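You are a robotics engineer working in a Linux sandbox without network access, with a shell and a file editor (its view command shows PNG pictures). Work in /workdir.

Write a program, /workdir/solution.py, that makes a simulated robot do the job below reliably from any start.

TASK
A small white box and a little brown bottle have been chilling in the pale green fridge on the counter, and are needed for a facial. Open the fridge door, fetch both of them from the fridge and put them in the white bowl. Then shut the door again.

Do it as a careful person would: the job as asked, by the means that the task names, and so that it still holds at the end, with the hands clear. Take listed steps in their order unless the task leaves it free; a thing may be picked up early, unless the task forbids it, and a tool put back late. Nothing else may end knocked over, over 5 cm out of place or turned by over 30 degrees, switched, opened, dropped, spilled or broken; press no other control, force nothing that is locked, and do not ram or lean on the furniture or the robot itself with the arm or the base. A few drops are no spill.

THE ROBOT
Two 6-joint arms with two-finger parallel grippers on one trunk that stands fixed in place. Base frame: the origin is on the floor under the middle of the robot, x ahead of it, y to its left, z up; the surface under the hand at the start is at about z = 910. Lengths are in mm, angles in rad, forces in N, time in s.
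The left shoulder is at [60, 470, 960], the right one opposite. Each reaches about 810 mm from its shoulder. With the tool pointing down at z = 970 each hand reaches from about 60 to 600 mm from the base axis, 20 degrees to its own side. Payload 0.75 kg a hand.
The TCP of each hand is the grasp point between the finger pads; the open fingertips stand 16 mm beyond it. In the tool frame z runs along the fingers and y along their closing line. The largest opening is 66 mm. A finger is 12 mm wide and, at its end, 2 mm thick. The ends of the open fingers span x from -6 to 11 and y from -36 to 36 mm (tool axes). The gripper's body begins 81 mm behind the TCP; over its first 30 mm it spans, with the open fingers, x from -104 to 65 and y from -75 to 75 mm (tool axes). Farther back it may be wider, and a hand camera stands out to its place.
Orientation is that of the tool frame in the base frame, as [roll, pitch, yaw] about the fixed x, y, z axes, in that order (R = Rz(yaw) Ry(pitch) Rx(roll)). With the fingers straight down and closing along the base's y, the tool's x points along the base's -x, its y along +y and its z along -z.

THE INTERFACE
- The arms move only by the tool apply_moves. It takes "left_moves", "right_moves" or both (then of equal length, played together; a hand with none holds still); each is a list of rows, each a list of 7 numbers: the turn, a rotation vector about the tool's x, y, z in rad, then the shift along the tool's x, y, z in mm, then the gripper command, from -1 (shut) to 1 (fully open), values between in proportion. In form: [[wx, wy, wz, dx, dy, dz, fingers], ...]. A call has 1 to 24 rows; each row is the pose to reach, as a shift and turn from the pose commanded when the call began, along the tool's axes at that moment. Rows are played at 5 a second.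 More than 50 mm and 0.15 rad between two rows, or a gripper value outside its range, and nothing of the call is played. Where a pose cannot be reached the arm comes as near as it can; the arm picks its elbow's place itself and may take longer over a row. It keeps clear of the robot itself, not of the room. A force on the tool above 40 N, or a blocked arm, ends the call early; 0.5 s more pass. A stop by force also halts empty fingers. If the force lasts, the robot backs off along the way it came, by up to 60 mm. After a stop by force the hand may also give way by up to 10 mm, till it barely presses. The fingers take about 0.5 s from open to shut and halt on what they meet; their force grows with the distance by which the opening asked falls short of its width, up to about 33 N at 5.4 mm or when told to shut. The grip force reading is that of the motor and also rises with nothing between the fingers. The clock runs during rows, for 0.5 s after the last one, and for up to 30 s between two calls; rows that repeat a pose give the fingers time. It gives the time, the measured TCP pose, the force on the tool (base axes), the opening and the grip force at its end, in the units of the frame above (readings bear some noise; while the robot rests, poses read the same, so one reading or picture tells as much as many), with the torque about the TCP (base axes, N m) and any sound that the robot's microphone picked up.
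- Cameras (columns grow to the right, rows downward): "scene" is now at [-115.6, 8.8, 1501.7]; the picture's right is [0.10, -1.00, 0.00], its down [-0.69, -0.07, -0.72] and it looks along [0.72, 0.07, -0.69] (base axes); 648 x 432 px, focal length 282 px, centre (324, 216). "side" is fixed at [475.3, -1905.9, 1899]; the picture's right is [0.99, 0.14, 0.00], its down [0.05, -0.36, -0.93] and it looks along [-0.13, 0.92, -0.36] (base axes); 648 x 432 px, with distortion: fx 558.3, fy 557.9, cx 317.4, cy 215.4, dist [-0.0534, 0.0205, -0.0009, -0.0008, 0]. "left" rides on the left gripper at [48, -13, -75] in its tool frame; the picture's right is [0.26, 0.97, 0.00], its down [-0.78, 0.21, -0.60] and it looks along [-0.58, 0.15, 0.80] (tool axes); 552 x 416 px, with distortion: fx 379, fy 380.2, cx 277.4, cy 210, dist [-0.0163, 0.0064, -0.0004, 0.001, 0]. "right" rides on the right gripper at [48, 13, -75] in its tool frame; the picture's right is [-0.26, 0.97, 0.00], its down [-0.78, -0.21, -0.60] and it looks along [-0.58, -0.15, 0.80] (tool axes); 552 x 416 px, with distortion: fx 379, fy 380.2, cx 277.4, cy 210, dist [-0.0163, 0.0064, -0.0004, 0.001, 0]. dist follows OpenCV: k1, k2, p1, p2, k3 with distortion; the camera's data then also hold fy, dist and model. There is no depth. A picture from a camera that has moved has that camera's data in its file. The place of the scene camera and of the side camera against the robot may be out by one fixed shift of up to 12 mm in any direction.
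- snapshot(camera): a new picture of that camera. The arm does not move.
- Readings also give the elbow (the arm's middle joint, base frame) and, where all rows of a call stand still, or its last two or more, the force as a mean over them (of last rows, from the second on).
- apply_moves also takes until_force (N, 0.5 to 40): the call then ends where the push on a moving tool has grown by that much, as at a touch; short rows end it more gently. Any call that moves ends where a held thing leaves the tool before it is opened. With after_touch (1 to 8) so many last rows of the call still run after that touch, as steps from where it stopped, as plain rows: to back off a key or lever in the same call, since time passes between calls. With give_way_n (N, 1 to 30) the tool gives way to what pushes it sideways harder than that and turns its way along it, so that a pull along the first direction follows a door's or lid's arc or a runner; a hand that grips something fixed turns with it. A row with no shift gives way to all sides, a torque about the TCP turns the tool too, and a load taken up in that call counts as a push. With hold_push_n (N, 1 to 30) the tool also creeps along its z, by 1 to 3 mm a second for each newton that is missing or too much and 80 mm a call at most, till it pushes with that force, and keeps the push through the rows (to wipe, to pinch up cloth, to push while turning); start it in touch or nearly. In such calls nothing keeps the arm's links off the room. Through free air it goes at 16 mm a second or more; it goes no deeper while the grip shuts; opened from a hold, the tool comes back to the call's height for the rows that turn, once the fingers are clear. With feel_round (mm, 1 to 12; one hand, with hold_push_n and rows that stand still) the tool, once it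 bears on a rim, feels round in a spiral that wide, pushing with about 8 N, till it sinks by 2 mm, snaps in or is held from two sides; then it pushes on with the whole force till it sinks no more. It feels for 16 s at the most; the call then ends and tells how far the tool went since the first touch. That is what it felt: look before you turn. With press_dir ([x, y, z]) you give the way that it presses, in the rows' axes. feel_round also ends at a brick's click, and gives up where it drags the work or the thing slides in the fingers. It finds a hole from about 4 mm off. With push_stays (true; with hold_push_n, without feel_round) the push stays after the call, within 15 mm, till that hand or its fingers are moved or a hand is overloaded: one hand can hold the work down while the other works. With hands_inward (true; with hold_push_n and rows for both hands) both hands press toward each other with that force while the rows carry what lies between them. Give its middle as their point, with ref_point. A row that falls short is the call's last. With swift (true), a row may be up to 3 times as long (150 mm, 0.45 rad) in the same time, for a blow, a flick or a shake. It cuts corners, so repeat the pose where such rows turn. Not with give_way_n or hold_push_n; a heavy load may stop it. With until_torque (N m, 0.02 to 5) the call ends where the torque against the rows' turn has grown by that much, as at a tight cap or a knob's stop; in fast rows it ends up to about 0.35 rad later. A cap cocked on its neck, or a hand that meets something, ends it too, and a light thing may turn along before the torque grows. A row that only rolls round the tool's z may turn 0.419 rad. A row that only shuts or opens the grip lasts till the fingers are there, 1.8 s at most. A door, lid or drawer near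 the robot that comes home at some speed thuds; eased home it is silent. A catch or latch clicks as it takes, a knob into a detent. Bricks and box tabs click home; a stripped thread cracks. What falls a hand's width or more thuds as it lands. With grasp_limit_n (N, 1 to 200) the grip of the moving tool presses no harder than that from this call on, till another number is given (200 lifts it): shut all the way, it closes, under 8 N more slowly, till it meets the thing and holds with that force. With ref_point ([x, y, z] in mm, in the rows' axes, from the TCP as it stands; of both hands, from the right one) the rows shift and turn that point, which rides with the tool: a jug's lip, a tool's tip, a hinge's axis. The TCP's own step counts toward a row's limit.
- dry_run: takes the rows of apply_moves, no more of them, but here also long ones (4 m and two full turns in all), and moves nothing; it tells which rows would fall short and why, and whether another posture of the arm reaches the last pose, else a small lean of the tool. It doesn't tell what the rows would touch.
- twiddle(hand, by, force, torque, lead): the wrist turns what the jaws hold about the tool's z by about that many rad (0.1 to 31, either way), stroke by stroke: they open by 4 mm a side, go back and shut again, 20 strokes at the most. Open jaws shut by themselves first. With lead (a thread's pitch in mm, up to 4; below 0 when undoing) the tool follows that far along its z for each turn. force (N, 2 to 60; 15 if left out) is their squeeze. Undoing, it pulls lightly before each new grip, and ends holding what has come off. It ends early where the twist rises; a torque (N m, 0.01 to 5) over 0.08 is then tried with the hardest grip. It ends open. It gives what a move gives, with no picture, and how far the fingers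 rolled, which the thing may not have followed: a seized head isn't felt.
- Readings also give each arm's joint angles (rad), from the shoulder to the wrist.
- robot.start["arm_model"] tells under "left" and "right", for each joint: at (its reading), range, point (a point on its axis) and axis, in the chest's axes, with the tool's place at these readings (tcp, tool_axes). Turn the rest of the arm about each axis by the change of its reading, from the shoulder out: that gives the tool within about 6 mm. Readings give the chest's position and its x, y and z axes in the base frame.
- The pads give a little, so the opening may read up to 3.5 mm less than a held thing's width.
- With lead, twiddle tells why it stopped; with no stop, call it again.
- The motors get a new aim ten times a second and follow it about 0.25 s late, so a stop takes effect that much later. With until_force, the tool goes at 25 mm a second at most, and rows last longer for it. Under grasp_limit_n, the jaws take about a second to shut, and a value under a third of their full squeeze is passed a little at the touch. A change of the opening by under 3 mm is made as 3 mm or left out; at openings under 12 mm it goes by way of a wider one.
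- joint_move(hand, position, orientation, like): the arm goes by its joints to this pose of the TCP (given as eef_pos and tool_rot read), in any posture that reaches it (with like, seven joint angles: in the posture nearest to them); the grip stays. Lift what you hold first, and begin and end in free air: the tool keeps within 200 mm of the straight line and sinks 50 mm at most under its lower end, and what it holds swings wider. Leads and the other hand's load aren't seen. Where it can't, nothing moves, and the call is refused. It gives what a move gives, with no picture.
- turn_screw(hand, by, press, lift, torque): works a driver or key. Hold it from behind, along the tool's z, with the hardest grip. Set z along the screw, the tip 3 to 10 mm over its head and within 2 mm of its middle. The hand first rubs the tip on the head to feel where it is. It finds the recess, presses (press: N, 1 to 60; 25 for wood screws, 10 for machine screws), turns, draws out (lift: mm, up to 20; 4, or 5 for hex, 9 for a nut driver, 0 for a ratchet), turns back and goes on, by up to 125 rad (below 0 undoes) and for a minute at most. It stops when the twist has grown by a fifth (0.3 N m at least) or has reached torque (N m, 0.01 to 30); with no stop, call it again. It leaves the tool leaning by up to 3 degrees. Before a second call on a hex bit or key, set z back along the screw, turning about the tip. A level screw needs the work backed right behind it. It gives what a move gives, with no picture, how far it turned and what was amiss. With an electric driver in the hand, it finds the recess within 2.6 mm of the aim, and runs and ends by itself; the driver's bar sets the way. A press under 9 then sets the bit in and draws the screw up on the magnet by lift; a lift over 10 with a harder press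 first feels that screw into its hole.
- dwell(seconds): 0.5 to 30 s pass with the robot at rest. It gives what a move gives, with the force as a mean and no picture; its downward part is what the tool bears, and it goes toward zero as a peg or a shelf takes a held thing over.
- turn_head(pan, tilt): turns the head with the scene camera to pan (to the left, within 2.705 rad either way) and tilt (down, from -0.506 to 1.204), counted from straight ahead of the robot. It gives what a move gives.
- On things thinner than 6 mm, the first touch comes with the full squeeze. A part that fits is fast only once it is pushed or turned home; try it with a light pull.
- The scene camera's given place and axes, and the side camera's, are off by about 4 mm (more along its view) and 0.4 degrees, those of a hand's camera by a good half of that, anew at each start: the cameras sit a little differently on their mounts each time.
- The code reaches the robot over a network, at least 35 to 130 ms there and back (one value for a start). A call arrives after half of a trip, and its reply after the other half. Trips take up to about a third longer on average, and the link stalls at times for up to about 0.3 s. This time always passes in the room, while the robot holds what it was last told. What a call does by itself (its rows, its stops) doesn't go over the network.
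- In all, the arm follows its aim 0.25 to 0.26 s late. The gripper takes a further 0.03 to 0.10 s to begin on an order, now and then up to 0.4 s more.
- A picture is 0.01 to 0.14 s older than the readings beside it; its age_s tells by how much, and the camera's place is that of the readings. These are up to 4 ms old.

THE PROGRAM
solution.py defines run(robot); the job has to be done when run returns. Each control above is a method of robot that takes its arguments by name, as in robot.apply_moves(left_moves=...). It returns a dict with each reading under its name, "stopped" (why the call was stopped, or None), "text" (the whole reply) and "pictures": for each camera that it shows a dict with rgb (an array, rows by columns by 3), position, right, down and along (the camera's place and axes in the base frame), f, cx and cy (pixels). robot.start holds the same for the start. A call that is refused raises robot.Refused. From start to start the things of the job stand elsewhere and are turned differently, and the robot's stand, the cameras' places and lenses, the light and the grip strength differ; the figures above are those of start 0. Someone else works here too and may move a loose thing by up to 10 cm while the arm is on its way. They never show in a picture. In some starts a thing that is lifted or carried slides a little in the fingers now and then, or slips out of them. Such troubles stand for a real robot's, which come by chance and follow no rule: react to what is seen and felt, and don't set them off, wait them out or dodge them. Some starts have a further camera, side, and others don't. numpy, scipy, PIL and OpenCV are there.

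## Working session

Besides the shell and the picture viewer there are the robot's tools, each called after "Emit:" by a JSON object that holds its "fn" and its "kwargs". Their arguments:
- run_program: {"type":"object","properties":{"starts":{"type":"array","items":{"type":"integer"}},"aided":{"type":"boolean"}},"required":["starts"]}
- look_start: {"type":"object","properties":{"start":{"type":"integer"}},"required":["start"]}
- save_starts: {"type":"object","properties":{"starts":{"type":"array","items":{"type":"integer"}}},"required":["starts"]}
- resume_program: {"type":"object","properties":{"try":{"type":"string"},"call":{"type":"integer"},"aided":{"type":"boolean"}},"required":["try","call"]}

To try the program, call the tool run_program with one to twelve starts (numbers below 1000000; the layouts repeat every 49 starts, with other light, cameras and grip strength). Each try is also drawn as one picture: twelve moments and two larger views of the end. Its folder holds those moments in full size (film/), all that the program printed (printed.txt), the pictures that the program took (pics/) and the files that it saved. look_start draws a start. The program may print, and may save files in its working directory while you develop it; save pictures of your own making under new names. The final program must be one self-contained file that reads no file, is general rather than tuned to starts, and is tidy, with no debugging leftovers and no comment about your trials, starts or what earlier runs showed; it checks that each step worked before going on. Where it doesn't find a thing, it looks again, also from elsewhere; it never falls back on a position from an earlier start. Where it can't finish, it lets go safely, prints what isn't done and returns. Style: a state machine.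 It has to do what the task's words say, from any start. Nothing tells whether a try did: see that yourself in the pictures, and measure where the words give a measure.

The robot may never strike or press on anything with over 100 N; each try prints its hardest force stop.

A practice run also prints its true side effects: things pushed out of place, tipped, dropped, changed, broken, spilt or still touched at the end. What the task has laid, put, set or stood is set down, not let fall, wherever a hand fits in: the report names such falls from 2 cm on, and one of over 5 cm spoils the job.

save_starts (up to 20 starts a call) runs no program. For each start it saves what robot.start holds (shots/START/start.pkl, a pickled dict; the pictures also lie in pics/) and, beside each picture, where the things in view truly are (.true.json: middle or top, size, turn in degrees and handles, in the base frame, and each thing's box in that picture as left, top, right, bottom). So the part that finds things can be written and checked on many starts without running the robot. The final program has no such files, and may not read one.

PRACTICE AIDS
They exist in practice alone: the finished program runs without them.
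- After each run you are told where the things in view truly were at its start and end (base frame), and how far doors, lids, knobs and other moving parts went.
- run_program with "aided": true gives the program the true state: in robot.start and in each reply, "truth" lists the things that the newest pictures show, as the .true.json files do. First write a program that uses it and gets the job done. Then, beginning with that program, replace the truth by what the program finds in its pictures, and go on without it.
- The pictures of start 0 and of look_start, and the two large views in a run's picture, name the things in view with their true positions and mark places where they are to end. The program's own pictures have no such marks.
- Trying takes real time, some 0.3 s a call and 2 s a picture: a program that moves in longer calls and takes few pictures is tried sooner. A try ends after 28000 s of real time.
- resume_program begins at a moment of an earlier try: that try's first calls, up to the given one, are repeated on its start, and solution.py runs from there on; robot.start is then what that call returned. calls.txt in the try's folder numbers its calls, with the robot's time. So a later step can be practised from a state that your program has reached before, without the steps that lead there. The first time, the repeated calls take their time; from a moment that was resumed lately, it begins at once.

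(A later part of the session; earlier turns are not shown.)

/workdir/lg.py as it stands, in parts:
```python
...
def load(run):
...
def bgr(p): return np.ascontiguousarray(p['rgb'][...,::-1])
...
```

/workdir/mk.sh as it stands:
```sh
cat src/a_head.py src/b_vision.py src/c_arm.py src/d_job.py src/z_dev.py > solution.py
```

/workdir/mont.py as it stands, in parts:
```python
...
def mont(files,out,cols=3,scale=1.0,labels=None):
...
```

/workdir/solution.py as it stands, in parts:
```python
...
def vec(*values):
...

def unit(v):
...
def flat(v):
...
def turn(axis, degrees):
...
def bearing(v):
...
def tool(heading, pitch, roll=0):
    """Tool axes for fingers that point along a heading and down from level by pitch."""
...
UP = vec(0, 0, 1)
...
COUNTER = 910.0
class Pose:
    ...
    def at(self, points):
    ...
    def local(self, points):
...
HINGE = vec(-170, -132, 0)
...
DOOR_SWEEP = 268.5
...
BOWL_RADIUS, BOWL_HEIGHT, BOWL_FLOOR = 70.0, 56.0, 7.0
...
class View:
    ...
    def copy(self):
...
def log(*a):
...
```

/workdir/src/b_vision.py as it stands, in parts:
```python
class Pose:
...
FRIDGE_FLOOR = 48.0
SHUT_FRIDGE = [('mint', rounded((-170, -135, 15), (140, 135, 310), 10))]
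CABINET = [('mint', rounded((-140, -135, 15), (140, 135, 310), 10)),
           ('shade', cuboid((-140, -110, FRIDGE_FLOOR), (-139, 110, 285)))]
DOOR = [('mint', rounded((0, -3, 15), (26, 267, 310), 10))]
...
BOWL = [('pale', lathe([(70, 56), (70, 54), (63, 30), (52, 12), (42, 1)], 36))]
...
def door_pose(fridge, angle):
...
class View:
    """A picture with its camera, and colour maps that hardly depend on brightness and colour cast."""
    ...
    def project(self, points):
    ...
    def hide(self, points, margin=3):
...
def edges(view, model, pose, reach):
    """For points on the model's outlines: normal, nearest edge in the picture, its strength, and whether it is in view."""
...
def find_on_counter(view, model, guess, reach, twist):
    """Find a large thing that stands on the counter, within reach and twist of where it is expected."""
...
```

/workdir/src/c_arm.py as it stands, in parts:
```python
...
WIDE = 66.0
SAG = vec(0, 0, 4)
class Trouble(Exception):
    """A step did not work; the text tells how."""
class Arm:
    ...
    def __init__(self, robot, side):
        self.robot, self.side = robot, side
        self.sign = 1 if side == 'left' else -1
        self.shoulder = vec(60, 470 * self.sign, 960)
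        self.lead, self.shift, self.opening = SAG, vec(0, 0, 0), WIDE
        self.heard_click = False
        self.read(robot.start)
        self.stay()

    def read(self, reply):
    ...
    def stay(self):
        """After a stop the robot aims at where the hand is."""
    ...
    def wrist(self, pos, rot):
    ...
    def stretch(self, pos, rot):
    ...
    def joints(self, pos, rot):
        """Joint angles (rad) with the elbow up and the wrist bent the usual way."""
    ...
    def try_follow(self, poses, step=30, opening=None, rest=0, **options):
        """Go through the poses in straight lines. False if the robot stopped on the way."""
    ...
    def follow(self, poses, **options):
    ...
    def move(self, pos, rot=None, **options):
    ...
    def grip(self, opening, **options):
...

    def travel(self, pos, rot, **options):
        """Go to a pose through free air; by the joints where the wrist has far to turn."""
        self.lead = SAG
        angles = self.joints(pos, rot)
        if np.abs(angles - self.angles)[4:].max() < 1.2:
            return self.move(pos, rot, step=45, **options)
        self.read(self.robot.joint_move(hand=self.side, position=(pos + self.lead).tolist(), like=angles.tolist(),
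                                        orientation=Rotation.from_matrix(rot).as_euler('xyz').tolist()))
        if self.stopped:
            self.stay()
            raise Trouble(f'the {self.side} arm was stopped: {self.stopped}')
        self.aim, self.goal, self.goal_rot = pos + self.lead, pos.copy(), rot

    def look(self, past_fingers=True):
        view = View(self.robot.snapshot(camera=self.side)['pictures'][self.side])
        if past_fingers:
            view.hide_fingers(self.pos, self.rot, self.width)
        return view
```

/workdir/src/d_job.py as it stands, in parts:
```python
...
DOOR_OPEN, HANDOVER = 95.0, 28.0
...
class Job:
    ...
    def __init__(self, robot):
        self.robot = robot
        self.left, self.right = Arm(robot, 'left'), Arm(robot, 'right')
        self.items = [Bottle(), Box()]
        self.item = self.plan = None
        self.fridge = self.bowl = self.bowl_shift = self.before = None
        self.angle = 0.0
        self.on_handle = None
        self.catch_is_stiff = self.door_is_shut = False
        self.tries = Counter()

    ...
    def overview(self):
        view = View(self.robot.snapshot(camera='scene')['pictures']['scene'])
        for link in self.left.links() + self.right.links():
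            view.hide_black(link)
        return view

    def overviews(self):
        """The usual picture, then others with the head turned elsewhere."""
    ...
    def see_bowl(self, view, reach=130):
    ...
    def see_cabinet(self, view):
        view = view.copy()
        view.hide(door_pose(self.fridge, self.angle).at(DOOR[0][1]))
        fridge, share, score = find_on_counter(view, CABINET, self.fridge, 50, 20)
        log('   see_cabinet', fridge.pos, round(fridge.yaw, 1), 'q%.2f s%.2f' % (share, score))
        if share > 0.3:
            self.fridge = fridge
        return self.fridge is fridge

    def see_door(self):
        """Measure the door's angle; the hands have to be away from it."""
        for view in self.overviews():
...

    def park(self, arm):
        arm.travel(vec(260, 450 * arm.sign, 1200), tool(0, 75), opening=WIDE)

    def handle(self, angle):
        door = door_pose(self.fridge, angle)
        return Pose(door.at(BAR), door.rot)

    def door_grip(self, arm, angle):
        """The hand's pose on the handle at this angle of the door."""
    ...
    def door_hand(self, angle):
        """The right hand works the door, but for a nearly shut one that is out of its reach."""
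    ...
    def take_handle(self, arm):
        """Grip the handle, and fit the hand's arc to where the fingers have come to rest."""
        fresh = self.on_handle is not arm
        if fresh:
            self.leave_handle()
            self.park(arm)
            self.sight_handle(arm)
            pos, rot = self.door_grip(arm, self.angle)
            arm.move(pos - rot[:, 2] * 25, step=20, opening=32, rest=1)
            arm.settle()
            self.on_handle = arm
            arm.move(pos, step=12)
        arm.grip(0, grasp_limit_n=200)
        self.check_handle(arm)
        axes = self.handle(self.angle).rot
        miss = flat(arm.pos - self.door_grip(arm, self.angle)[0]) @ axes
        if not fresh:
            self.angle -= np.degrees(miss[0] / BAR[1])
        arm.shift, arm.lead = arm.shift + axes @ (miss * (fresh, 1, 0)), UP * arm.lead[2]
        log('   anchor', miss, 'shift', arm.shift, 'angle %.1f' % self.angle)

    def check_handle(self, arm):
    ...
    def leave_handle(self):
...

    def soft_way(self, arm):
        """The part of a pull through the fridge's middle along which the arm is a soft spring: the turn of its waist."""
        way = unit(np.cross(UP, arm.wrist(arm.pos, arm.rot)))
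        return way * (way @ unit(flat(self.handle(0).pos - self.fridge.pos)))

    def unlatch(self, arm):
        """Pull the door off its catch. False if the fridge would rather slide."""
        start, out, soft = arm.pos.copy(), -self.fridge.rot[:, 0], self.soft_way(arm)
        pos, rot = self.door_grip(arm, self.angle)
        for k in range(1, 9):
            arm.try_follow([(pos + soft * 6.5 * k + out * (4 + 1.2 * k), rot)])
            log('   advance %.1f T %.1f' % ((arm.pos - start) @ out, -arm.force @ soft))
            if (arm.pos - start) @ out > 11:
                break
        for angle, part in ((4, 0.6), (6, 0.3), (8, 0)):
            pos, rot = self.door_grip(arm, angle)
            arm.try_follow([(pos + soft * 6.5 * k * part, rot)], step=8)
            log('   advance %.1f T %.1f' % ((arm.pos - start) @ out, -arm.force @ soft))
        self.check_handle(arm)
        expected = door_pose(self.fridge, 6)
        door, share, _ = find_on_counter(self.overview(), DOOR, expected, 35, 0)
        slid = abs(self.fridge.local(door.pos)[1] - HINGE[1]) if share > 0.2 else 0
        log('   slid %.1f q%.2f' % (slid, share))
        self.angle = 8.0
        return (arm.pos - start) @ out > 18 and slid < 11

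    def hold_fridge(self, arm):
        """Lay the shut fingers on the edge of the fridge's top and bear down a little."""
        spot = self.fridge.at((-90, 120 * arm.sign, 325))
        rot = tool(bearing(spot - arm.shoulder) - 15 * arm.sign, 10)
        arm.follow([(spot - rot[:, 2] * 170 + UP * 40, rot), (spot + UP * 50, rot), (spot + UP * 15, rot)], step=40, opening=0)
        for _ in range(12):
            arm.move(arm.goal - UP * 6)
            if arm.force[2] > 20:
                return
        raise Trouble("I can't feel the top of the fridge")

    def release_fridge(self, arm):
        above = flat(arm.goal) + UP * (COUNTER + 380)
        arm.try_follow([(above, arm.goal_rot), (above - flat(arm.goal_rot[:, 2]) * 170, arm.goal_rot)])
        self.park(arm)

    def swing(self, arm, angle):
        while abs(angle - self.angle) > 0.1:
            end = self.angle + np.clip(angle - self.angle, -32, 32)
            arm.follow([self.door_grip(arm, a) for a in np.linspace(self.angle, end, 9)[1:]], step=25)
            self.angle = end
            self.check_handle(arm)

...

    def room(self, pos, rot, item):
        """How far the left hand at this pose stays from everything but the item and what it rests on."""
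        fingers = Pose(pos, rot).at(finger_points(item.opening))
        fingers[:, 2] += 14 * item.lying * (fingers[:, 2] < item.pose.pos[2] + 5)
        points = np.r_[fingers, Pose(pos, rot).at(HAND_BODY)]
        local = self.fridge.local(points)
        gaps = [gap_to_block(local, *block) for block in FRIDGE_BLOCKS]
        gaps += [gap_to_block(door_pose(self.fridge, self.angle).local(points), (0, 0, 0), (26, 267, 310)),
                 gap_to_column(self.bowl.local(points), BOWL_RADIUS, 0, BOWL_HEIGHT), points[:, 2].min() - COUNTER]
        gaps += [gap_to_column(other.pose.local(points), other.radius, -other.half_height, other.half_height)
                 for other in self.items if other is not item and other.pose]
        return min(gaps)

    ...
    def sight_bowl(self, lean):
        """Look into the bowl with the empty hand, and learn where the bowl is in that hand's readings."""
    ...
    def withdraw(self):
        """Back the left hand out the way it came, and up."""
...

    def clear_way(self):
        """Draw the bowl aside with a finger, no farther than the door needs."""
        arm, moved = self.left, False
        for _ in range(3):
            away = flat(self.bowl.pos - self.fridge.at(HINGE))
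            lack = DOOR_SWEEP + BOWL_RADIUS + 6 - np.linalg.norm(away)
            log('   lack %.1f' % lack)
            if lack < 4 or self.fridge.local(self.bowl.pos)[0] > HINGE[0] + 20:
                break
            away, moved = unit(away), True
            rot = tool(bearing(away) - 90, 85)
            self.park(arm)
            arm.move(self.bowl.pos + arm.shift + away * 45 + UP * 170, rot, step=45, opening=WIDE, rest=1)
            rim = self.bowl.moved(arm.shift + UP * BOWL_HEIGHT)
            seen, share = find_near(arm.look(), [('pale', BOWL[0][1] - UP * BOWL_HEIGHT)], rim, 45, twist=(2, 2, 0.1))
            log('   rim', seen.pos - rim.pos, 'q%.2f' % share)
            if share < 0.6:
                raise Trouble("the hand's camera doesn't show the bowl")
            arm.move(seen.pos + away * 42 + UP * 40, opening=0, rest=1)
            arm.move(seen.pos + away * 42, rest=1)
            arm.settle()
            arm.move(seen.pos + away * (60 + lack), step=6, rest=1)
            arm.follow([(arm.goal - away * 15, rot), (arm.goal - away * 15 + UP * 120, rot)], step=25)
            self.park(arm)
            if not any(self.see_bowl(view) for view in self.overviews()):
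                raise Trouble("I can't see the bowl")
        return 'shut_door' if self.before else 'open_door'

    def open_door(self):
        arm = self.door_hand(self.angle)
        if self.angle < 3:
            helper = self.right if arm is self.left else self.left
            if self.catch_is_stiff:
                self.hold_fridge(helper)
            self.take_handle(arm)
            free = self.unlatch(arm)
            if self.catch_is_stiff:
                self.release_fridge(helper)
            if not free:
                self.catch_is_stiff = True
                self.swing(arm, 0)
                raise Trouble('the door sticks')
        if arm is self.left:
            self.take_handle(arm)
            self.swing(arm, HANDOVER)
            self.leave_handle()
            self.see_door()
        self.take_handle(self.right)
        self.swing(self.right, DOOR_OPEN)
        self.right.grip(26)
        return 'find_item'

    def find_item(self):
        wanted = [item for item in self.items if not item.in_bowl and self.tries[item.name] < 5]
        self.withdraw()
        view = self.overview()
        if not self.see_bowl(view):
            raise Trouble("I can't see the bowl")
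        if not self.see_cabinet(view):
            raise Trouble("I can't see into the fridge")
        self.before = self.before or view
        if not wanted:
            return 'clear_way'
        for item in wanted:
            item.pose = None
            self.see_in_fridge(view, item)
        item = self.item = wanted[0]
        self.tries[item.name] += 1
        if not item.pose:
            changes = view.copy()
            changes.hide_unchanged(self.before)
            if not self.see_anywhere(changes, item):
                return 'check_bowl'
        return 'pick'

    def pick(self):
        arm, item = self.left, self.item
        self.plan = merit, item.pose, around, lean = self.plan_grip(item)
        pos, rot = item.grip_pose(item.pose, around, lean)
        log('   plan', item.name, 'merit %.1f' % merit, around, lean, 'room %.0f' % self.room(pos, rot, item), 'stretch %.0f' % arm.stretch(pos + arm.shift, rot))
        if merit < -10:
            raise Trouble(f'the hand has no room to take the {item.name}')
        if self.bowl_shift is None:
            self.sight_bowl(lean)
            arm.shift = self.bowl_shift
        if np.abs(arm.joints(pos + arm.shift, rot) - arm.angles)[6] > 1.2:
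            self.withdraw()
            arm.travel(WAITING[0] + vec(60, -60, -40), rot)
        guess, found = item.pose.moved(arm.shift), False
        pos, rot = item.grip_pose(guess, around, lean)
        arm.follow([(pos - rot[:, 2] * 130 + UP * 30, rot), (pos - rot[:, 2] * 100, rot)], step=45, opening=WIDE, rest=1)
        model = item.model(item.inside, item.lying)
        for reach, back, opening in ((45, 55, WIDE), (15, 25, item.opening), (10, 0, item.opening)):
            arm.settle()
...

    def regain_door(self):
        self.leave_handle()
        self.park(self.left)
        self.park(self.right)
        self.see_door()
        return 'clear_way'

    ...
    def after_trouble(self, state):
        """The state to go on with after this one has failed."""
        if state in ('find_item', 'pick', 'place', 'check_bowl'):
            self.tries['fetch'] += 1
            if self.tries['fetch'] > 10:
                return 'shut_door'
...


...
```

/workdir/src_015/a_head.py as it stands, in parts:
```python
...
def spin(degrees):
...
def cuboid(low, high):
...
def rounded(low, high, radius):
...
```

```bash
cd /workdir && python3 - <<'E'
def sub(f,a,b):
    s=open(f).read(); assert s.count(a)==1,(f,a,s.count(a)); open(f,'w').write(s.replace(a,b))
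def between(f,a,b,new):
    s=open(f).read(); i=s.index(a); j=s.index(b,i); open(f,'w').write(s[:i]+new+s[j:])
C='src/c_arm.py';D='src/d_job.py'
between(C,'    def travel(self','    def look(','''    def travel(self, pos, rot, **options):
        """Go to a pose through free air; by the joints where the wrist has far to turn."""
        self.lead = SAG
        if np.abs(self.joints(pos, rot) - self.angles)[4:].max() < 1.2:
            self.move(pos, rot, step=45, **options)
        else:
            self.joint_move(pos, rot)

    def joint_move(self, pos, rot):
        self.read(self.robot.joint_move(hand=self.side, position=(pos + self.lead).tolist(), like=self.joints(pos, rot).tolist(),
                                        orientation=Rotation.from_matrix(rot).as_euler('xyz').tolist()))
        if self.stopped:
            self.stay()
            raise Trouble(f'the {self.side} arm was stopped: {self.stopped}')
        self.aim, self.goal, self.goal_rot = pos + self.lead, pos.copy(), rot

''')
sub(C,'''        self.lead, self.shift''','''        self.home = vec(260, 450 * self.sign, 1200), tool(0, 75)
        self.lead, self.shift''')
sub(C,'''    def look(self''','''    def park(self):
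        self.travel(*self.home, opening=WIDE)

    def look(self''')
sub(D,'''    def park(self, arm):
        arm.travel(vec(260, 450 * arm.sign, 1200), tool(0, 75), opening=WIDE)

''','')
import re
s=open(D).read(); s=re.sub(r'self\.park\(([\w.]+)\)',r'\1.park()',s); open(D,'w').write(s)
between(D,'    def soft_way(','    def swing(','''    def soft_way(self, arm):
        """The part of a pull away from the fridge's hold on the counter along which the arm is a soft spring."""
        hold = (self.fridge.pos + self.on_top.pos) / 2 if self.on_top else self.fridge.pos
        way = unit(np.cross(UP, arm.wrist(arm.pos, arm.rot)))
        return way * (way @ unit(flat(self.handle(0).pos - hold)))

    def unlatch(self, arm):
        """Pull the door off its catch. False if the fridge would rather slide."""
        start, out, soft = arm.pos.copy(), -self.fridge.rot[:, 0], self.soft_way(arm)
        pos, rot = self.door_grip(arm, self.angle)
        for k in range(1, 12):
            arm.try_follow([(pos + soft * 6.5 * k + out * (4 + 1.2 * k), rot)])
            log('   advance %.1f T %.1f' % ((arm.pos - start) @ out, -arm.force @ soft))
            if arm.stopped or (arm.pos - start) @ out > 9 + 0.5 * k:
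                break
        for self.angle, part in ((4, 0.6), (6, 0.3), (8, 0)):
            pos, rot = self.door_grip(arm, self.angle)
            arm.try_follow([(pos + soft * 6.5 * k * part, rot)], step=8)
            log('   advance %.1f T %.1f' % ((arm.pos - start) @ out, -arm.force @ soft))
        self.check_handle(arm)
        view, before = self.overview(), self.fridge
        self.see_bowl(view)
        self.see_cabinet(view)
        slid, self.fridge = abs(before.local(self.fridge.pos)[1]), before
        log('   slid %.1f' % slid)
        return (arm.pos - start) @ out > 25 and slid < 9

    def hold_fridge(self, arm):
        """Lay the shut fingers on the edge of the fridge's top and bear down a little, so that it stays put."""
        spot = self.fridge.at((-85, 114 * arm.sign, 350)) + flat(arm.shift)
        rots = [tool(bearing(spot - arm.shoulder) - 10 * arm.sign, pitch) for pitch in (20, 15, 10, 5)]
        rot = next((rot for rot in rots if arm.stretch(spot, rot) < 585), rots[-1])
        arm.park()
        self.on_top = arm
        arm.follow([(spot - flat(rot[:, 2]) * 170 + UP * 25, rot), (spot + UP * 20, rot), (spot, rot)], step=40, opening=0)
        arm.move(spot, rest=19, hold_push_n=12 + 4 * self.tries['catch'], press_dir=(-UP @ rot).tolist(), push_stays=True)
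        if arm.pos[2] < COUNTER + 303:
            arm.shift = arm.shift - self.fridge.rot[:, 1] * 20 * arm.sign
            raise Trouble('the fingers missed the top of the fridge')

    def release_fridge(self):
        arm, self.on_top = self.on_top, None
        if arm:
            above = arm.goal + UP * 110
            arm.try_follow([(above, arm.goal_rot), (above - flat(arm.goal_rot[:, 2]) * 170, arm.goal_rot)])
            arm.joint_move(*arm.home)

''')
between(D,'    def open_door(','    def find_item(','''    def open_door(self):
        arm = self.door_hand(self.angle)
        if self.angle < 3:
            self.take_handle(arm)
            if arm is self.right or self.tries['catch']:
                self.hold_fridge(self.left if arm is self.right else self.right)
            if not self.unlatch(arm):
                self.tries['catch'] += 1
                self.swing(arm, 0)
                raise Trouble('the door sticks')
            if self.bowl_in_way() > 0:
                raise Trouble("the bowl is in the door's way")
        if arm is self.left:
            self.release_fridge()
            self.take_handle(arm)
            self.swing(arm, HANDOVER)
            self.leave_handle()
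            self.see_door()
        if self.angle < DOOR_OPEN - 12:
            self.take_handle(self.right)
            self.swing(self.right, DOOR_OPEN)
            self.right.grip(26)
        self.release_fridge()
        return 'find_item'

''')
sub(D,'''        self.on_handle = None
        self.catch_is_stiff = self.door_is_shut = False
''','''        self.on_handle = self.on_top = None
        self.door_is_shut = False
''')
sub(D,'''        fresh = self.on_handle is not arm
        if fresh:
''','''        fresh = self.on_handle is not arm
        if not fresh and arm.opening == 0:
            return self.check_handle(arm)
        if fresh:
''')
between(D,'    def clear_way(','            rot = tool(bearing(away) - 90','''    def clear_way(self):
        """Draw the bowl aside with a finger, no farther than the door needs."""
        arm = self.left
        for _ in range(3):
            lack = self.bowl_in_way()
            log('   lack %.1f' % lack)
            if lack <= 0:
                break
            away = unit(flat(self.bowl.pos - self.fridge.at(HINGE)))
''')
sub(D,"away * (60 + lack)","away * (64 + lack)")
sub(D,"        return 'shut_door' if self.before else 'open_door'","        return 'open_door' if self.wanted() else 'shut_door'")
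sub(D,'''    def handle(self, angle):''','''    def bowl_in_way(self):
        """How far the bowl reaches into the door's sweep."""
        from_hinge = self.fridge.local(self.bowl.pos) - HINGE
        return DOOR_SWEEP + BOWL_RADIUS + 2 - np.hypot(*from_hinge[:2]) if from_hinge[0] < 20 else 0

    def handle(self, angle):''')
sub(D,'''    def room(self, pos, rot, item):''','''    def wanted(self):
        return [item for item in self.items if not item.in_bowl and self.tries[item.name] < 5]

    def room(self, pos, rot, item):''')
between(D,'    def find_item(','        self.before = self.before or view','''    def find_item(self):
        wanted = self.wanted()
        self.withdraw()
        view = next((view for view in self.overviews() if self.see_bowl(view) and self.see_cabinet(view)), None)
        if not view:
            raise Trouble("I can't see the bowl and the open fridge")
''')
sub(D,'''                self.fridge = fridge
                return 'clear_way'
''','''                self.fridge = fridge
                self.sight_bowl(20)
                self.left.shift = self.bowl_shift
                return 'clear_way'
''')
sub(D,'''        if self.bowl_shift is None:
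            self.sight_bowl(lean)
            arm.shift = self.bowl_shift
''','')
sub(D,'''    def regain_door(self):
        self.leave_handle()
''','''    def regain_door(self):
        self.release_fridge()
        self.leave_handle()
''')
sub(D,"if state in ('find_item', 'pick', 'place', 'check_bowl'):","if state in ('pick', 'place', 'check_bowl'):")
E
sh mk.sh; python3 -c "import ast;ast.parse(open('solution.py').read())"; python3 sh.py 017_start0 24 95 | cut -c1-170
```

```text
24 grip r t24 at [400.4 54.8 1058.3] err [3.8 -0.4 -0.3] F [5.9 14.3 6.8] w 9.0
 anchor [3.7 -1. 0. ] shift [0.8 -3. 0. ] angle 7.1
25 swing r t26 at [288.4 -9.1 1052.8] err [3.7 2.8 -6.6] F [4.5 16.4 2.9] w 8.8
26 swing r t28 at [218.6 -126.6 1049.2] err [-3.2 4. -10.3] F [4. 16.1 -0.2] w 8.7
27 swing r t31 at [215.2 -229.7 1051.7] err [-6.7 1.9 -7.8] F [0.3 9.2 0.5] w 8.3
28 grip r t33 at [215.1 -231.2 1050.5] err [-6.8 0.4 -9. ] F [-0.7 0.4 -0.4] w 26.4
== find_item
29 withdraw l t34 at [271.9 353.8 1201.9] err [-1.4 3.8 1.9] F [-6.7 5.3 -11.8] w 66.0
30 travel l t36 at [280.5 297.5 1199.4] err [7.2 -52.5 -0.6] F [1.5 -8.1 9.2] w 66.0
31 overview SNAP scene door [318, -187, 1070] 95.2 | bottle [498, -7, 1005] 91.0 | box [500, -72, 1010] 91.0
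 see_bowl [377. 219.1 910. ] q1.00 s0.70
 see_cabinet [641.1 -44.8 910. ] -0.2 q0.46 s0.50
 see_in_fridge bottle [513.2 -2.4 1004.5] s0.60
 see_in_fridge box [513. -68.4 1010.5] s0.55
== pick
 plan bottle merit 8.8 -15 30.0 room 9 stretch 541
32 sight_bowl l t39 at [330.8 228.7 1062.9] err [-2.4 -0.8 2.9] F [-1.1 -3.7 6.3] w 66.0
33 look SNAP left fridge [619, -50, 1065] -89.0
 sight_bowl [-14.8 -16.1 10.1] q0.99
34 pick l t41 at [414.6 2.6 1081.3] err [-2.2 -1.3 -2.3] F [-2.9 3.7 2.8] w 66.0
36 look SNAP left 
 item [-20. -15.9 11.7] [6.7 1.6 0. ] q0.72
37 pick l t44 at [448.9 -6.9 1057.4] err [-0.8 1.4 -5. ] F [-11.1 18.2 -3.2] w 66.0
39 look SNAP left 
 item [-20.3 -15.1 10.6] [6.6 0.8 0. ] q0.69
40 pick l t46 at [475.3 -12.8 1045.8] err [1.1 1.4 -0.6] F [-13.2 18.9 -3.5] w 46.1
41 look SNAP left 
 item [-21.5 -13.7 11.5] [6.3 -1.4 0.2] q0.61
42 pick l t47 at [493. -17.8 1033.5] err [-0.2 0.7 -1.3] F [-13.4 19.4 -3.4] w 46.1
43 grip l t50 at [494.4 -18.5 1034.2] err [1.2 -0. -0.6] F [-5.3 8.4 -0.2] w 11.9
44 carry l t52 at [493.6 -17.9 1051.3] err [2.9 -0.1 -13.5] F [-7.4 14.9 -8.4] w 11.7
45 carry l t52 at [478.8 -17.3 1054.3] err [6.5 -4.5 -22.5] F [13.2 -23.2 1.9] w 11.7
46 carry l t54 at [415.5 -2. 1086.1] err [5.8 -6.2 -18.7] F [10.7 -19.8 1.8] w 11.7
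== place
47 carry l t55 at [413.6 2.2 1060. ] err [3.9 -2. -12.1] F [7.6 -16.5 2.4] w 11.7
48 carry l t57 at [272. 275. 1077.3] err [3.9 -2.5 5.2] F [6. -9. 2.6] w 11.7
49 overview SNAP scene bottle [273, 287, 1044] 93.0 1
 see_bowl [377.2 219.1 910. ] q1.00 s0.70
50 look SNAP left 
 held [-0. -1.8 -5.4] [0.5 -2. 3.6] q0.44
51 carry l t60 at [371.2 204.2 1073.5] err [-0.6 3.4 1.4] F [-8. 8.6 -2.9] w 11.7
52 overview SNAP scene bottle [373, 216, 1043] 94.0 2
 see_bowl [376.1 218.1 910. ] q1.00 s0.53
53 carry l t61 at [382.4 198.3 1024. ] err [1.9 -0.4 9.4] F [-0.6 -2.6 5.6] w 11.7
56 carry l t64 at [383.2 196.4 991.1] err [-0.2 -1.6 0.5] F [-0.6 -3.7 5.6] w 11.7
57 grip l t66 at [383. 197.1 990.2] err [-0.4 -0.9 -0.4] F [-2.6 0.1 3.8] w 27.9
58 place l t67 at [354.2 204.5 1019.9] err [0.3 -0.5 -13.2] F [2.5 -0.1 -8.4] w 27.9
== check_bowl
59 sight_bowl l t68 at [317.8 211.8 1058.7] err [0.2 -0.7 -11.4] F [2.9 0.3 -9.3] w 65.8
60 look SNAP left bottle [388, 208, 961] 95.0
 sight_bowl [-13.5 -17.3 12.2] q0.99
 marks bottle 2574
== find_item
61 withdraw l t70 at [241.6 227.3 1130.1] err [-0.2 -3.5 -9.9] F [3.1 -0.1 -9.4] w 65.8
62 travel l t71 at [278.8 294.8 1195.4] err [-1.2 -5.2 -4.6] F [0.8 -1.1 -9.3] w 65.8
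63 overview SNAP scene 
 see_bowl [376.9 219.2 910. ] q1.00 s0.70
 see_cabinet [641.3 -44.9 910. ] -0.3 q0.42 s0.47
 see_in_fridge box [513.2 -68.3 1010.5] s0.53
== pick
 plan box merit 12.6 -25 20.0 room 14 stretch 568
64 pick l t74 at [411.1 -44. 1078.7] err [-1.3 0.1 -9. ] F [-9.4 17.4 -2.6] w 65.8
67 look SNAP left 
 item [-22.7 -15.3 12.5] [3.7 -5.1 -2.3] q0.86
68 pick l t78 at [445.8 -64. 1074.2] err [-0.7 1.9 0.8] F [-11.2 19.3 -3.9] w 65.8
69 look SNAP left 
 item [-22.1 -13.5 11.8] [4. -4.9 -2. ] q0.83
70 pick l t79 at [472.9 -73.4 1063.2] err [0.2 2.9 0.8] F [-12.5 21.5 -3.2] w 65.8
72 look SNAP left 
 item [-22.1 -12.6 10. ] [4.2 -4.6 -1.7] q0.83
73 pick l t81 at [493.4 -85.5 1052. ] err [-0.8 0. -0.1] F [-14.1 23.5 -2.2] w 65.8
74 grip l t85 at [495.1 -86.7 1053.8] err [0.9 -1.2 1.7] F [0.4 -2.7 3.9] w 34.3
75 carry l t86 at [494.3 -85.8 1072.6] err [2.7 -1.5 -9.5] F [-10. 20.6 -6.2] w 34.3
76 carry l t87 at [478.8 -81.2 1071.2] err [5.8 -5.7 -22.9] F [14.4 -26.5 1.3] w 34.3
77 carry l t89 at [416. -52.1 1105.3] err [6.8 -6.7 -16.8] F [11.2 -22.1 2.3] w 34.3
== place
78 carry l t90 at [414.3 -50.7 1104.4] err [5.1 -5.3 -23.8] F [1.2 1.7 -8.2] w 34.3
79 carry l t92 at [271.6 272.4 1137.3] err [2.4 -4. 9.1] F [4.6 -8.6 4.5] w 34.3
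80 overview SNAP scene box [266, 284, 1090] 86.0 1
 see_bowl [376.9 219.1 910. ] q1.00 s0.70
81 look SNAP left 
 held [-2. -1.7 -13.7] [6.8 -3.9 2.5] q0.55
82 carry l t96 at [342.1 204.1 1131.8] err [0.6 2.5 3.6] F [-6.1 8.9 -4.7] w 34.3
83 overview SNAP scene box [337, 215, 1087] 87.0 1
 see_bowl [376.3 218.1 910. ] q1.00 s0.63
84 carry l t98 at [350.3 200.1 1046.3] err [0. 0.6 12.2] F [-1.4 -2. 6.5] w 34.3
86 carry l t100 at [353.4 197.2 1011.1] err [0.2 -1.6 1. ] F [0. -3.1 6.2] w 34.3
87 grip l t102 at [353.5 197.5 1010.7] err [0.3 -1.3 0.6] F [-0.1 -2.8 5.9] w 50.3
88 place l t103 at [322.5 204.4 1039.1] err [1.3 -2. -7.9] F [5.8 -7.9 -3.8] w 50.3
== check_bowl
89 sight_bowl l t104 at [319.3 210.4 1060.4] err [0.2 -1. -11.8] F [0.8 -0.9 -9.2] w 66.0
90 look SNAP left bottle [388, 208, 960] 95.0 | box [352, 211, 966] 87.0
 sight_bowl [-16.2 -17.7 11.7] q0.97
 marks box 1972
== find_item
91 withdraw l t106 at [237.8 229.2 1132.3] err [1. -2. -7.7] F [3.2 -0.4 -9.5] w 66.0
92 travel l t107 at [278.3 295.2 1195.2] err [-1.7 -4.8 -4.8] F [1.7 -1.2 -9.6] w 66.0
93 overview SNAP scene 
 see_bowl [376.7 219. 910. ] q0.98 s0.70
 see_cabinet [626.8 -44.9 910. ] 0.7 q0.64 s0.46
== clear_way
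 lack -61.7
== shut_door
94 travel l t109 at [259.3 450.2 1200.3] err [-20.7 150.2 0.3] F [-5.9 0.4 -14.1] w 66.0
95 grip r t110 at [215.1 -231.1 1050.6] err [-6.8 0.5 -8.9] F [-0.3 0.8 0.1] w 8.3
 anchor [6.2 5.2 0. ] shift [-4.3 -3.5 0. ] angle 93.5
```

```bash
cd /workdir && cat > t19.py <<'E'
from tv import *
ims=[];lab=[]
for run in ('017_start0','017_start15','017_start8','015_start46'):
    F=None;k=0
    for t,c,r in load('runs/'+run):
        if c!='scene' or not any(k in t for k in ('survey','find_item')): continue
        v=View(r['pictures'][c]);T=r['TR']
        if F is None:
            a,_,_=find_on_counter(v,SHUT_FRIDGE,Pose(vec(670,-50,910)),260,0);F,q,sc=find_on_counter(v,SHUT_FRIDGE,a,28,20);off=F.at(HINGE)-vec(*T['door']['pivot'][:2],910)
            b,_,_=find_on_counter(v,BOWL,Pose(vec(420,230,910)),300,0);print('off',off,'bowl off',b.pos-vec(*T['bowl']['centre'][:2],910));continue
        ty=T['fridge']['yaw']+90;hinge=vec(*T['door']['pivot'][:2],910)+off;G=Pose(hinge-spin(ty)@HINGE,spin(ty))
        v.hide(door_pose(G,T['door']['now']).at(DOOR[0][1]))
        out=[]
        for m in (CABINET,CABINET[:1],CABINET[1:]):
            b,q,s=find_on_counter(v,m,G,50,20);out.append('%s %.1f q%.2f s%.2f'%((b.pos-G.pos)[:2],b.yaw-ty,q,s))
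        print(run,r['n'],out)
        if k==0:
            im=bgr(r['pictures'][c]);u=v.project(G.at((-100,0,150))).astype(int);big=cv2.resize(im,None,fx=4,fy=4,interpolation=cv2.INTER_CUBIC)
            P,N,Tg,W,S=edges(v,CABINET,G,3)
            for p,s in zip(v.project(G.at(P)),S):
                if s: cv2.circle(big,tuple(((p+0.5)*4).astype(int)),1,(0,0,255),-1)
            ims.append(big[max(0,(u[1]-95)*4):(u[1]+75)*4,(u[0]-75)*4:(u[0]+75)*4]);lab.append(run)
        k+=1
mont(ims,'m.png',4,0.8,lab)
E
python3 t19.py
```

```text
off [10.1  5.   0. ] bowl off [12.9  8.1  0. ]
017_start0 31 ['[13.1  0.8] -1.2 q0.48 s0.50', '[-3.5  0.2] -0.4 q0.93 s0.57', '[23.4  6.4] 1.3 q0.64 s0.55']
017_start0 63 ['[16.3  1.3] -1.1 q0.54 s0.48', '[-3.6  0.2] -0.5 q0.92 s0.57', '[24.6  6.5] 1.3 q0.65 s0.53']
017_start0 93 ['[15.9  1. ] -1.2 q0.50 s0.46', '[-3.4  0.1] -0.5 q0.94 s0.57', '[24.8  5.7] 1.1 q0.59 s0.50']
off [-3.8 -5.5  0. ] bowl off [-0.3 -4.5  0. ]
017_start15 42 ['[10.7  3.3] 0.1 q0.59 s0.54', '[-7.2  1.9] 0.7 q0.99 s0.59', '[17.5  7.9] 1.6 q0.72 s0.58']
017_start15 75 ['[13.6  0.3] -1.0 q0.60 s0.52', '[-4.9 -1.1] -0.4 q0.99 s0.59', '[20.4  4.3] 0.2 q0.70 s0.55']
017_start15 107 ['[13.2  0.3] -0.9 q0.59 s0.50', '[-4.7 -1.1] -0.4 q1.00 s0.59', '[20.5  3.6] 0.0 q0.69 s0.52']
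off [ 6.2 -9.7  0. ] bowl off [13.5 -9.   0. ]
017_start8 53 ['[0.2 0.1] -0.9 q0.75 s0.53', '[-5.9 -0.4] -0.4 q1.00 s0.58', '[15.9 -0.9] 2.3 q0.62 s0.52']
017_start8 84 ['[1.2 0.2] -0.9 q0.79 s0.50', '[-5.9 -0.5] -0.4 q1.00 s0.58', '[16.4  2.5] -1.2 q0.84 s0.48']
017_start8 115 ['[-3.1 -0.2] -0.7 q0.71 s0.49', '[-6.  -0.5] -0.5 q1.00 s0.58', '[18.4 12.2] 3.2 q0.83 s0.48']
off [-15.3  -1.2   0. ] bowl off [-12.3  -2.1   0. ]
015_start46 33 ['[ 8.2 -0.9] 0.2 q0.34 s0.26', '[ -2.4 -28.7] -0.4 q0.38 s0.19', '[11.3 -5.1] -1.1 q0.75 s0.42']
015_start46 36 ['[ 8.2 -0.9] 0.2 q0.35 s0.26', '[ -2.4 -29. ] -0.5 q0.38 s0.19', '[11.4 -5. ] -1.1 q0.75 s0.42']
015_start46 39 ['[ 8.3 -1.2] 0.1 q0.33 s0.26', '[ -2.5 -28.6] -0.4 q0.37 s0.19', '[11.3 -5.3] -1.2 q0.75 s0.42']
015_start46 42 ['[ 8.2 -1.7] -0.0 q0.34 s0.26', '[ -2.3 -28. ] -0.2 q0.38 s0.20', '[11.2 -5.2] -1.1 q0.75 s0.42']
015_start46 45 ['[ 8.1 -1.4] 0.1 q0.33 s0.26', '[ -2.2 -27.7] -0.0 q0.38 s0.20', '[11.4 -5. ] -1.1 q0.75 s0.42']
015_start46 48 ['[ 8.1 -0.9] 0.2 q0.34 s0.26', '[ -2.6 -29. ] -0.7 q0.36 s0.19', '[11.3 -5.1] -1.1 q0.75 s0.42']
015_start46 51 ['[ 8.2 -1.3] 0.1 q0.33 s0.26', '[ -2.5 -28.6] -0.4 q0.37 s0.19', '[11.4 -5.1] -1.1 q0.74 s0.42']
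015_start46 54 ['[ 8.1 -1.3] 0.1 q0.34 s0.26', '[ -2.4 -28.6] -0.4 q0.38 s0.19', '[11.2 -5.3] -1.2 q0.75 s0.42']
015_start46 57 ['[ 8.1 -0.3] 0.5 q0.34 s0.26', '[ -2.2 -27.8] -0.0 q0.38 s0.19', '[11.4 -5. ] -1.1 q0.74 s0.42']
015_start46 60 ['[ 8.3 -1.7] -0.0 q0.34 s0.26', '[ -2.2 -27.9] -0.1 q0.36 s0.19', '[11.3 -5. ] -1.1 q0.74 s0.42']
015_start46 63 ['[ 8.2 -1.5] 0.1 q0.33 s0.26', '[ -2.2 -28. ] -0.0 q0.36 s0.19', '[11.2 -5.2] -1.1 q0.75 s0.42']
```

View /workdir/m.png

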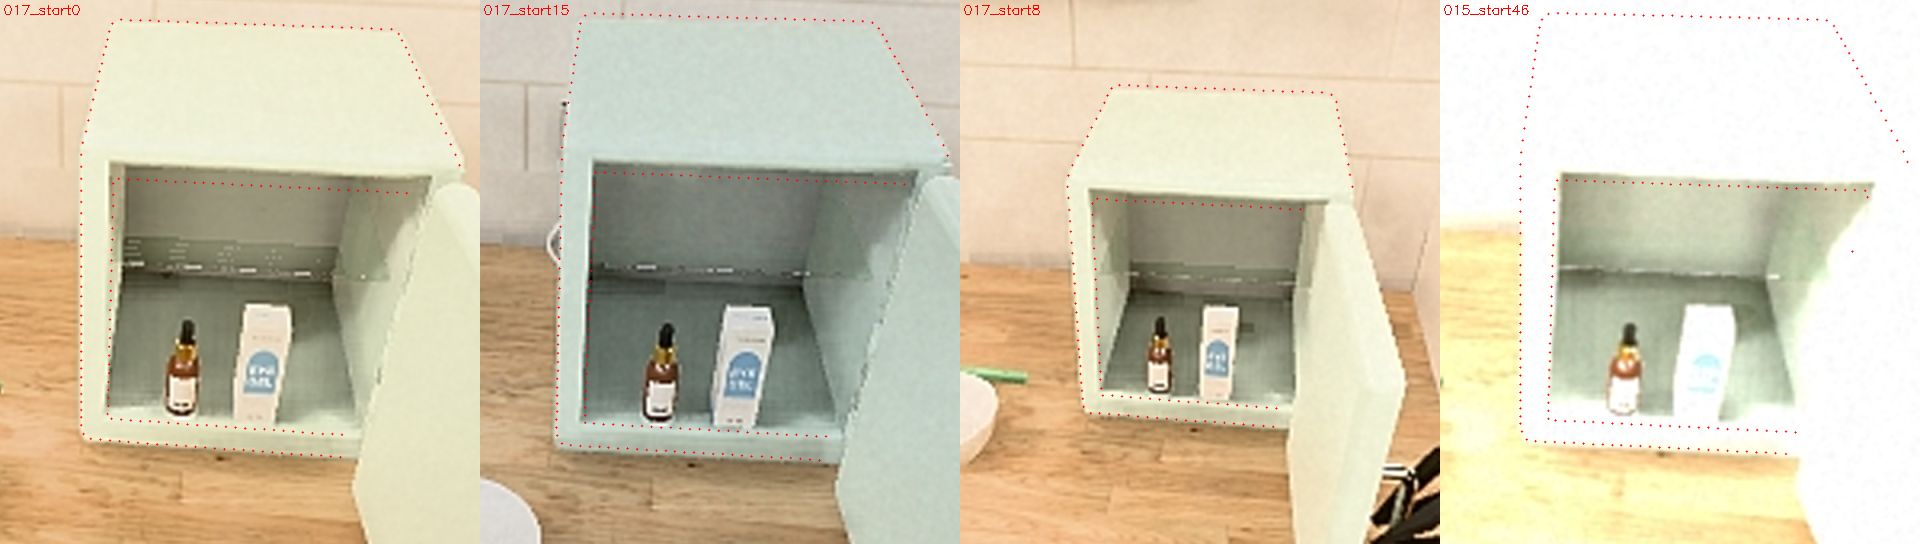

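```bash
cd /workdir && python3 - <<'E'
def sub(f,a,b):
    s=open(f).read(); assert s.count(a)==1,(f,a,s.count(a)); open(f,'w').write(s.replace(a,b))
sub('src/b_vision.py','''CABINET = [('mint', rounded((-140, -135, 15), (140, 135, 310), 10)),
           ('shade', cuboid((-140, -110, FRIDGE_FLOOR), (-139, 110, 285)))]''','''CABINET = [('mint', rounded((-144, -135, 15), (136, 135, 310), 10)),
           ('shade', cuboid((-143, -110, 62), (-142, 110, 294)))]''')
E
python3 t19.py | head -17; sh mk.sh
```

```text
off [10.1  5.   0. ] bowl off [12.9  8.1  0. ]
017_start0 31 ['[0.8 0.2] -0.4 q0.88 s0.56', '[0.5 0.2] -0.4 q0.93 s0.57', '[ 8.  -3.2] 1.2 q0.72 s0.57']
017_start0 63 ['[1.1 0.2] -0.4 q0.85 s0.54', '[0.4 0.3] -0.5 q0.93 s0.57', '[9.2 2.3] 0.8 q0.70 s0.52']
017_start0 93 ['[1.4 0.2] -0.4 q0.83 s0.52', '[0.6 0.1] -0.5 q0.94 s0.57', '[9.6 1.9] 0.5 q0.65 s0.49']
off [-3.8 -5.5  0. ] bowl off [-0.3 -4.5  0. ]
017_start15 42 ['[-3.   2.3] 0.4 q0.94 s0.57', '[-3.2  2.1] 0.7 q0.99 s0.59', '[1.3 6.1] 1.3 q0.78 s0.58']
017_start15 75 ['[-0.6 -0.8] -0.7 q0.95 s0.56', '[-0.9 -0.9] -0.4 q0.99 s0.59', '[5.4 2.6] -0.0 q0.70 s0.55']
017_start15 107 ['[-0.6 -0.7] -0.7 q0.94 s0.55', '[-0.7 -0.9] -0.4 q1.00 s0.59', '[5.6 4.6] 0.7 q0.68 s0.52']
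off [ 6.2 -9.7  0. ] bowl off [13.5 -9.   0. ]
017_start8 53 ['[-2.1 -0.2] -0.3 q0.95 s0.54', '[-1.9 -0.4] -0.4 q1.00 s0.58', '[-0.2  6.5] 2.5 q0.86 s0.52']
017_start8 84 ['[-1.9 -0.4] -0.4 q0.96 s0.52', '[-1.9 -0.5] -0.4 q1.00 s0.58', '[-1.8 -2. ] -1.3 q0.90 s0.48']
017_start8 115 ['[-1.4 -0.4] -0.4 q0.92 s0.51', '[-2.1 -0.5] -0.5 q1.00 s0.58', '[ 2.  11.7] 4.5 q0.83 s0.47']
off [-15.3  -1.2   0. ] bowl off [-12.3  -2.1   0. ]
015_start46 33 ['[ 0.3 -3.8] -0.5 q0.47 s0.27', '[  1.8 -28. ] -0.1 q0.38 s0.19', '[-2.1 -5.6] -0.8 q0.78 s0.41']
015_start46 36 ['[ 0.3 -3.6] -0.4 q0.49 s0.27', '[  1.7 -28.2] -0.3 q0.38 s0.19', '[-2.  -5.4] -0.8 q0.77 s0.41']
015_start46 39 ['[ 0.2 -3.8] -0.4 q0.48 s0.27', '[  1.8 -27.5] -0.0 q0.37 s0.19', '[-2.1 -5.6] -0.8 q0.77 s0.41']
015_start46 42 ['[ 0.3 -3.8] -0.4 q0.47 s0.27', '[  1.8 -27.8] -0.1 q0.38 s0.20', '[-2.1 -5.5] -0.8 q0.78 s0.41']
```

```bash
cd /workdir && python3 - <<'E'
def sub(f,a,b):
    s=open(f).read(); assert s.count(a)==1,(f,a,s.count(a)); open(f,'w').write(s.replace(a,b))
sub('src/d_job.py','''        fridge, share, score = find_on_counter(view, CABINET, self.fridge, 50, 20)
''','''        model, enough = (CABINET, 0.33) if self.angle > 50 else (CABINET[:1], 0.55)
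        fridge, share, score = find_on_counter(view, model, self.fridge, 50, 20)
''')
sub('src/d_job.py','''        if share > 0.3:
            self.fridge = fridge''','''        if share > enough:
            self.fridge = fridge''')
E
sh mk.sh
cat > rep.py <<'E'
import sys,glob,re
for d in sorted(glob.glob('runs/'+sys.argv[1]+'_start*'),key=lambda x:int(x.split('start')[1])):
    L=open(d+'/log.txt').read()
    g=lambda p:re.findall(p,L)
    sq=lambda s:re.sub(r' +',' ',s).replace('[ ','[')
    print(d[5:],'far',g(r'handle far.*q(\S+)'),'w',g(r'take_handle.grip \w .* w (\S+)'),'adv',g(r'advance (\S+) T \S+\n\d+ \S*overview'),'k',len(g('advance'))-3,'slid',g(r'slid (\S+)'),
      'plan',[(a[:3],b) for a,b in g(r'plan (\w+) merit (\S+)')],'itemq',min(g(r'item \[.*q(\S+)') or ['-']),'iw',g(r'pick.grip l .* w (\S+)'),'held',[sq(x) for x in g(r'held \[.*?\] (.*)')],'marks',g(r'marks \w+ (\d+)'),'shut',g(r'shut\? click (.*)'),
      'fr',g(r'(fridge \[\d+, -?\d+, \d+\] \S+)')[-1:], 'trouble',g(r'!! (.*)'),'stops',len(g('STOP')))
E
```

```text
(no output)
```

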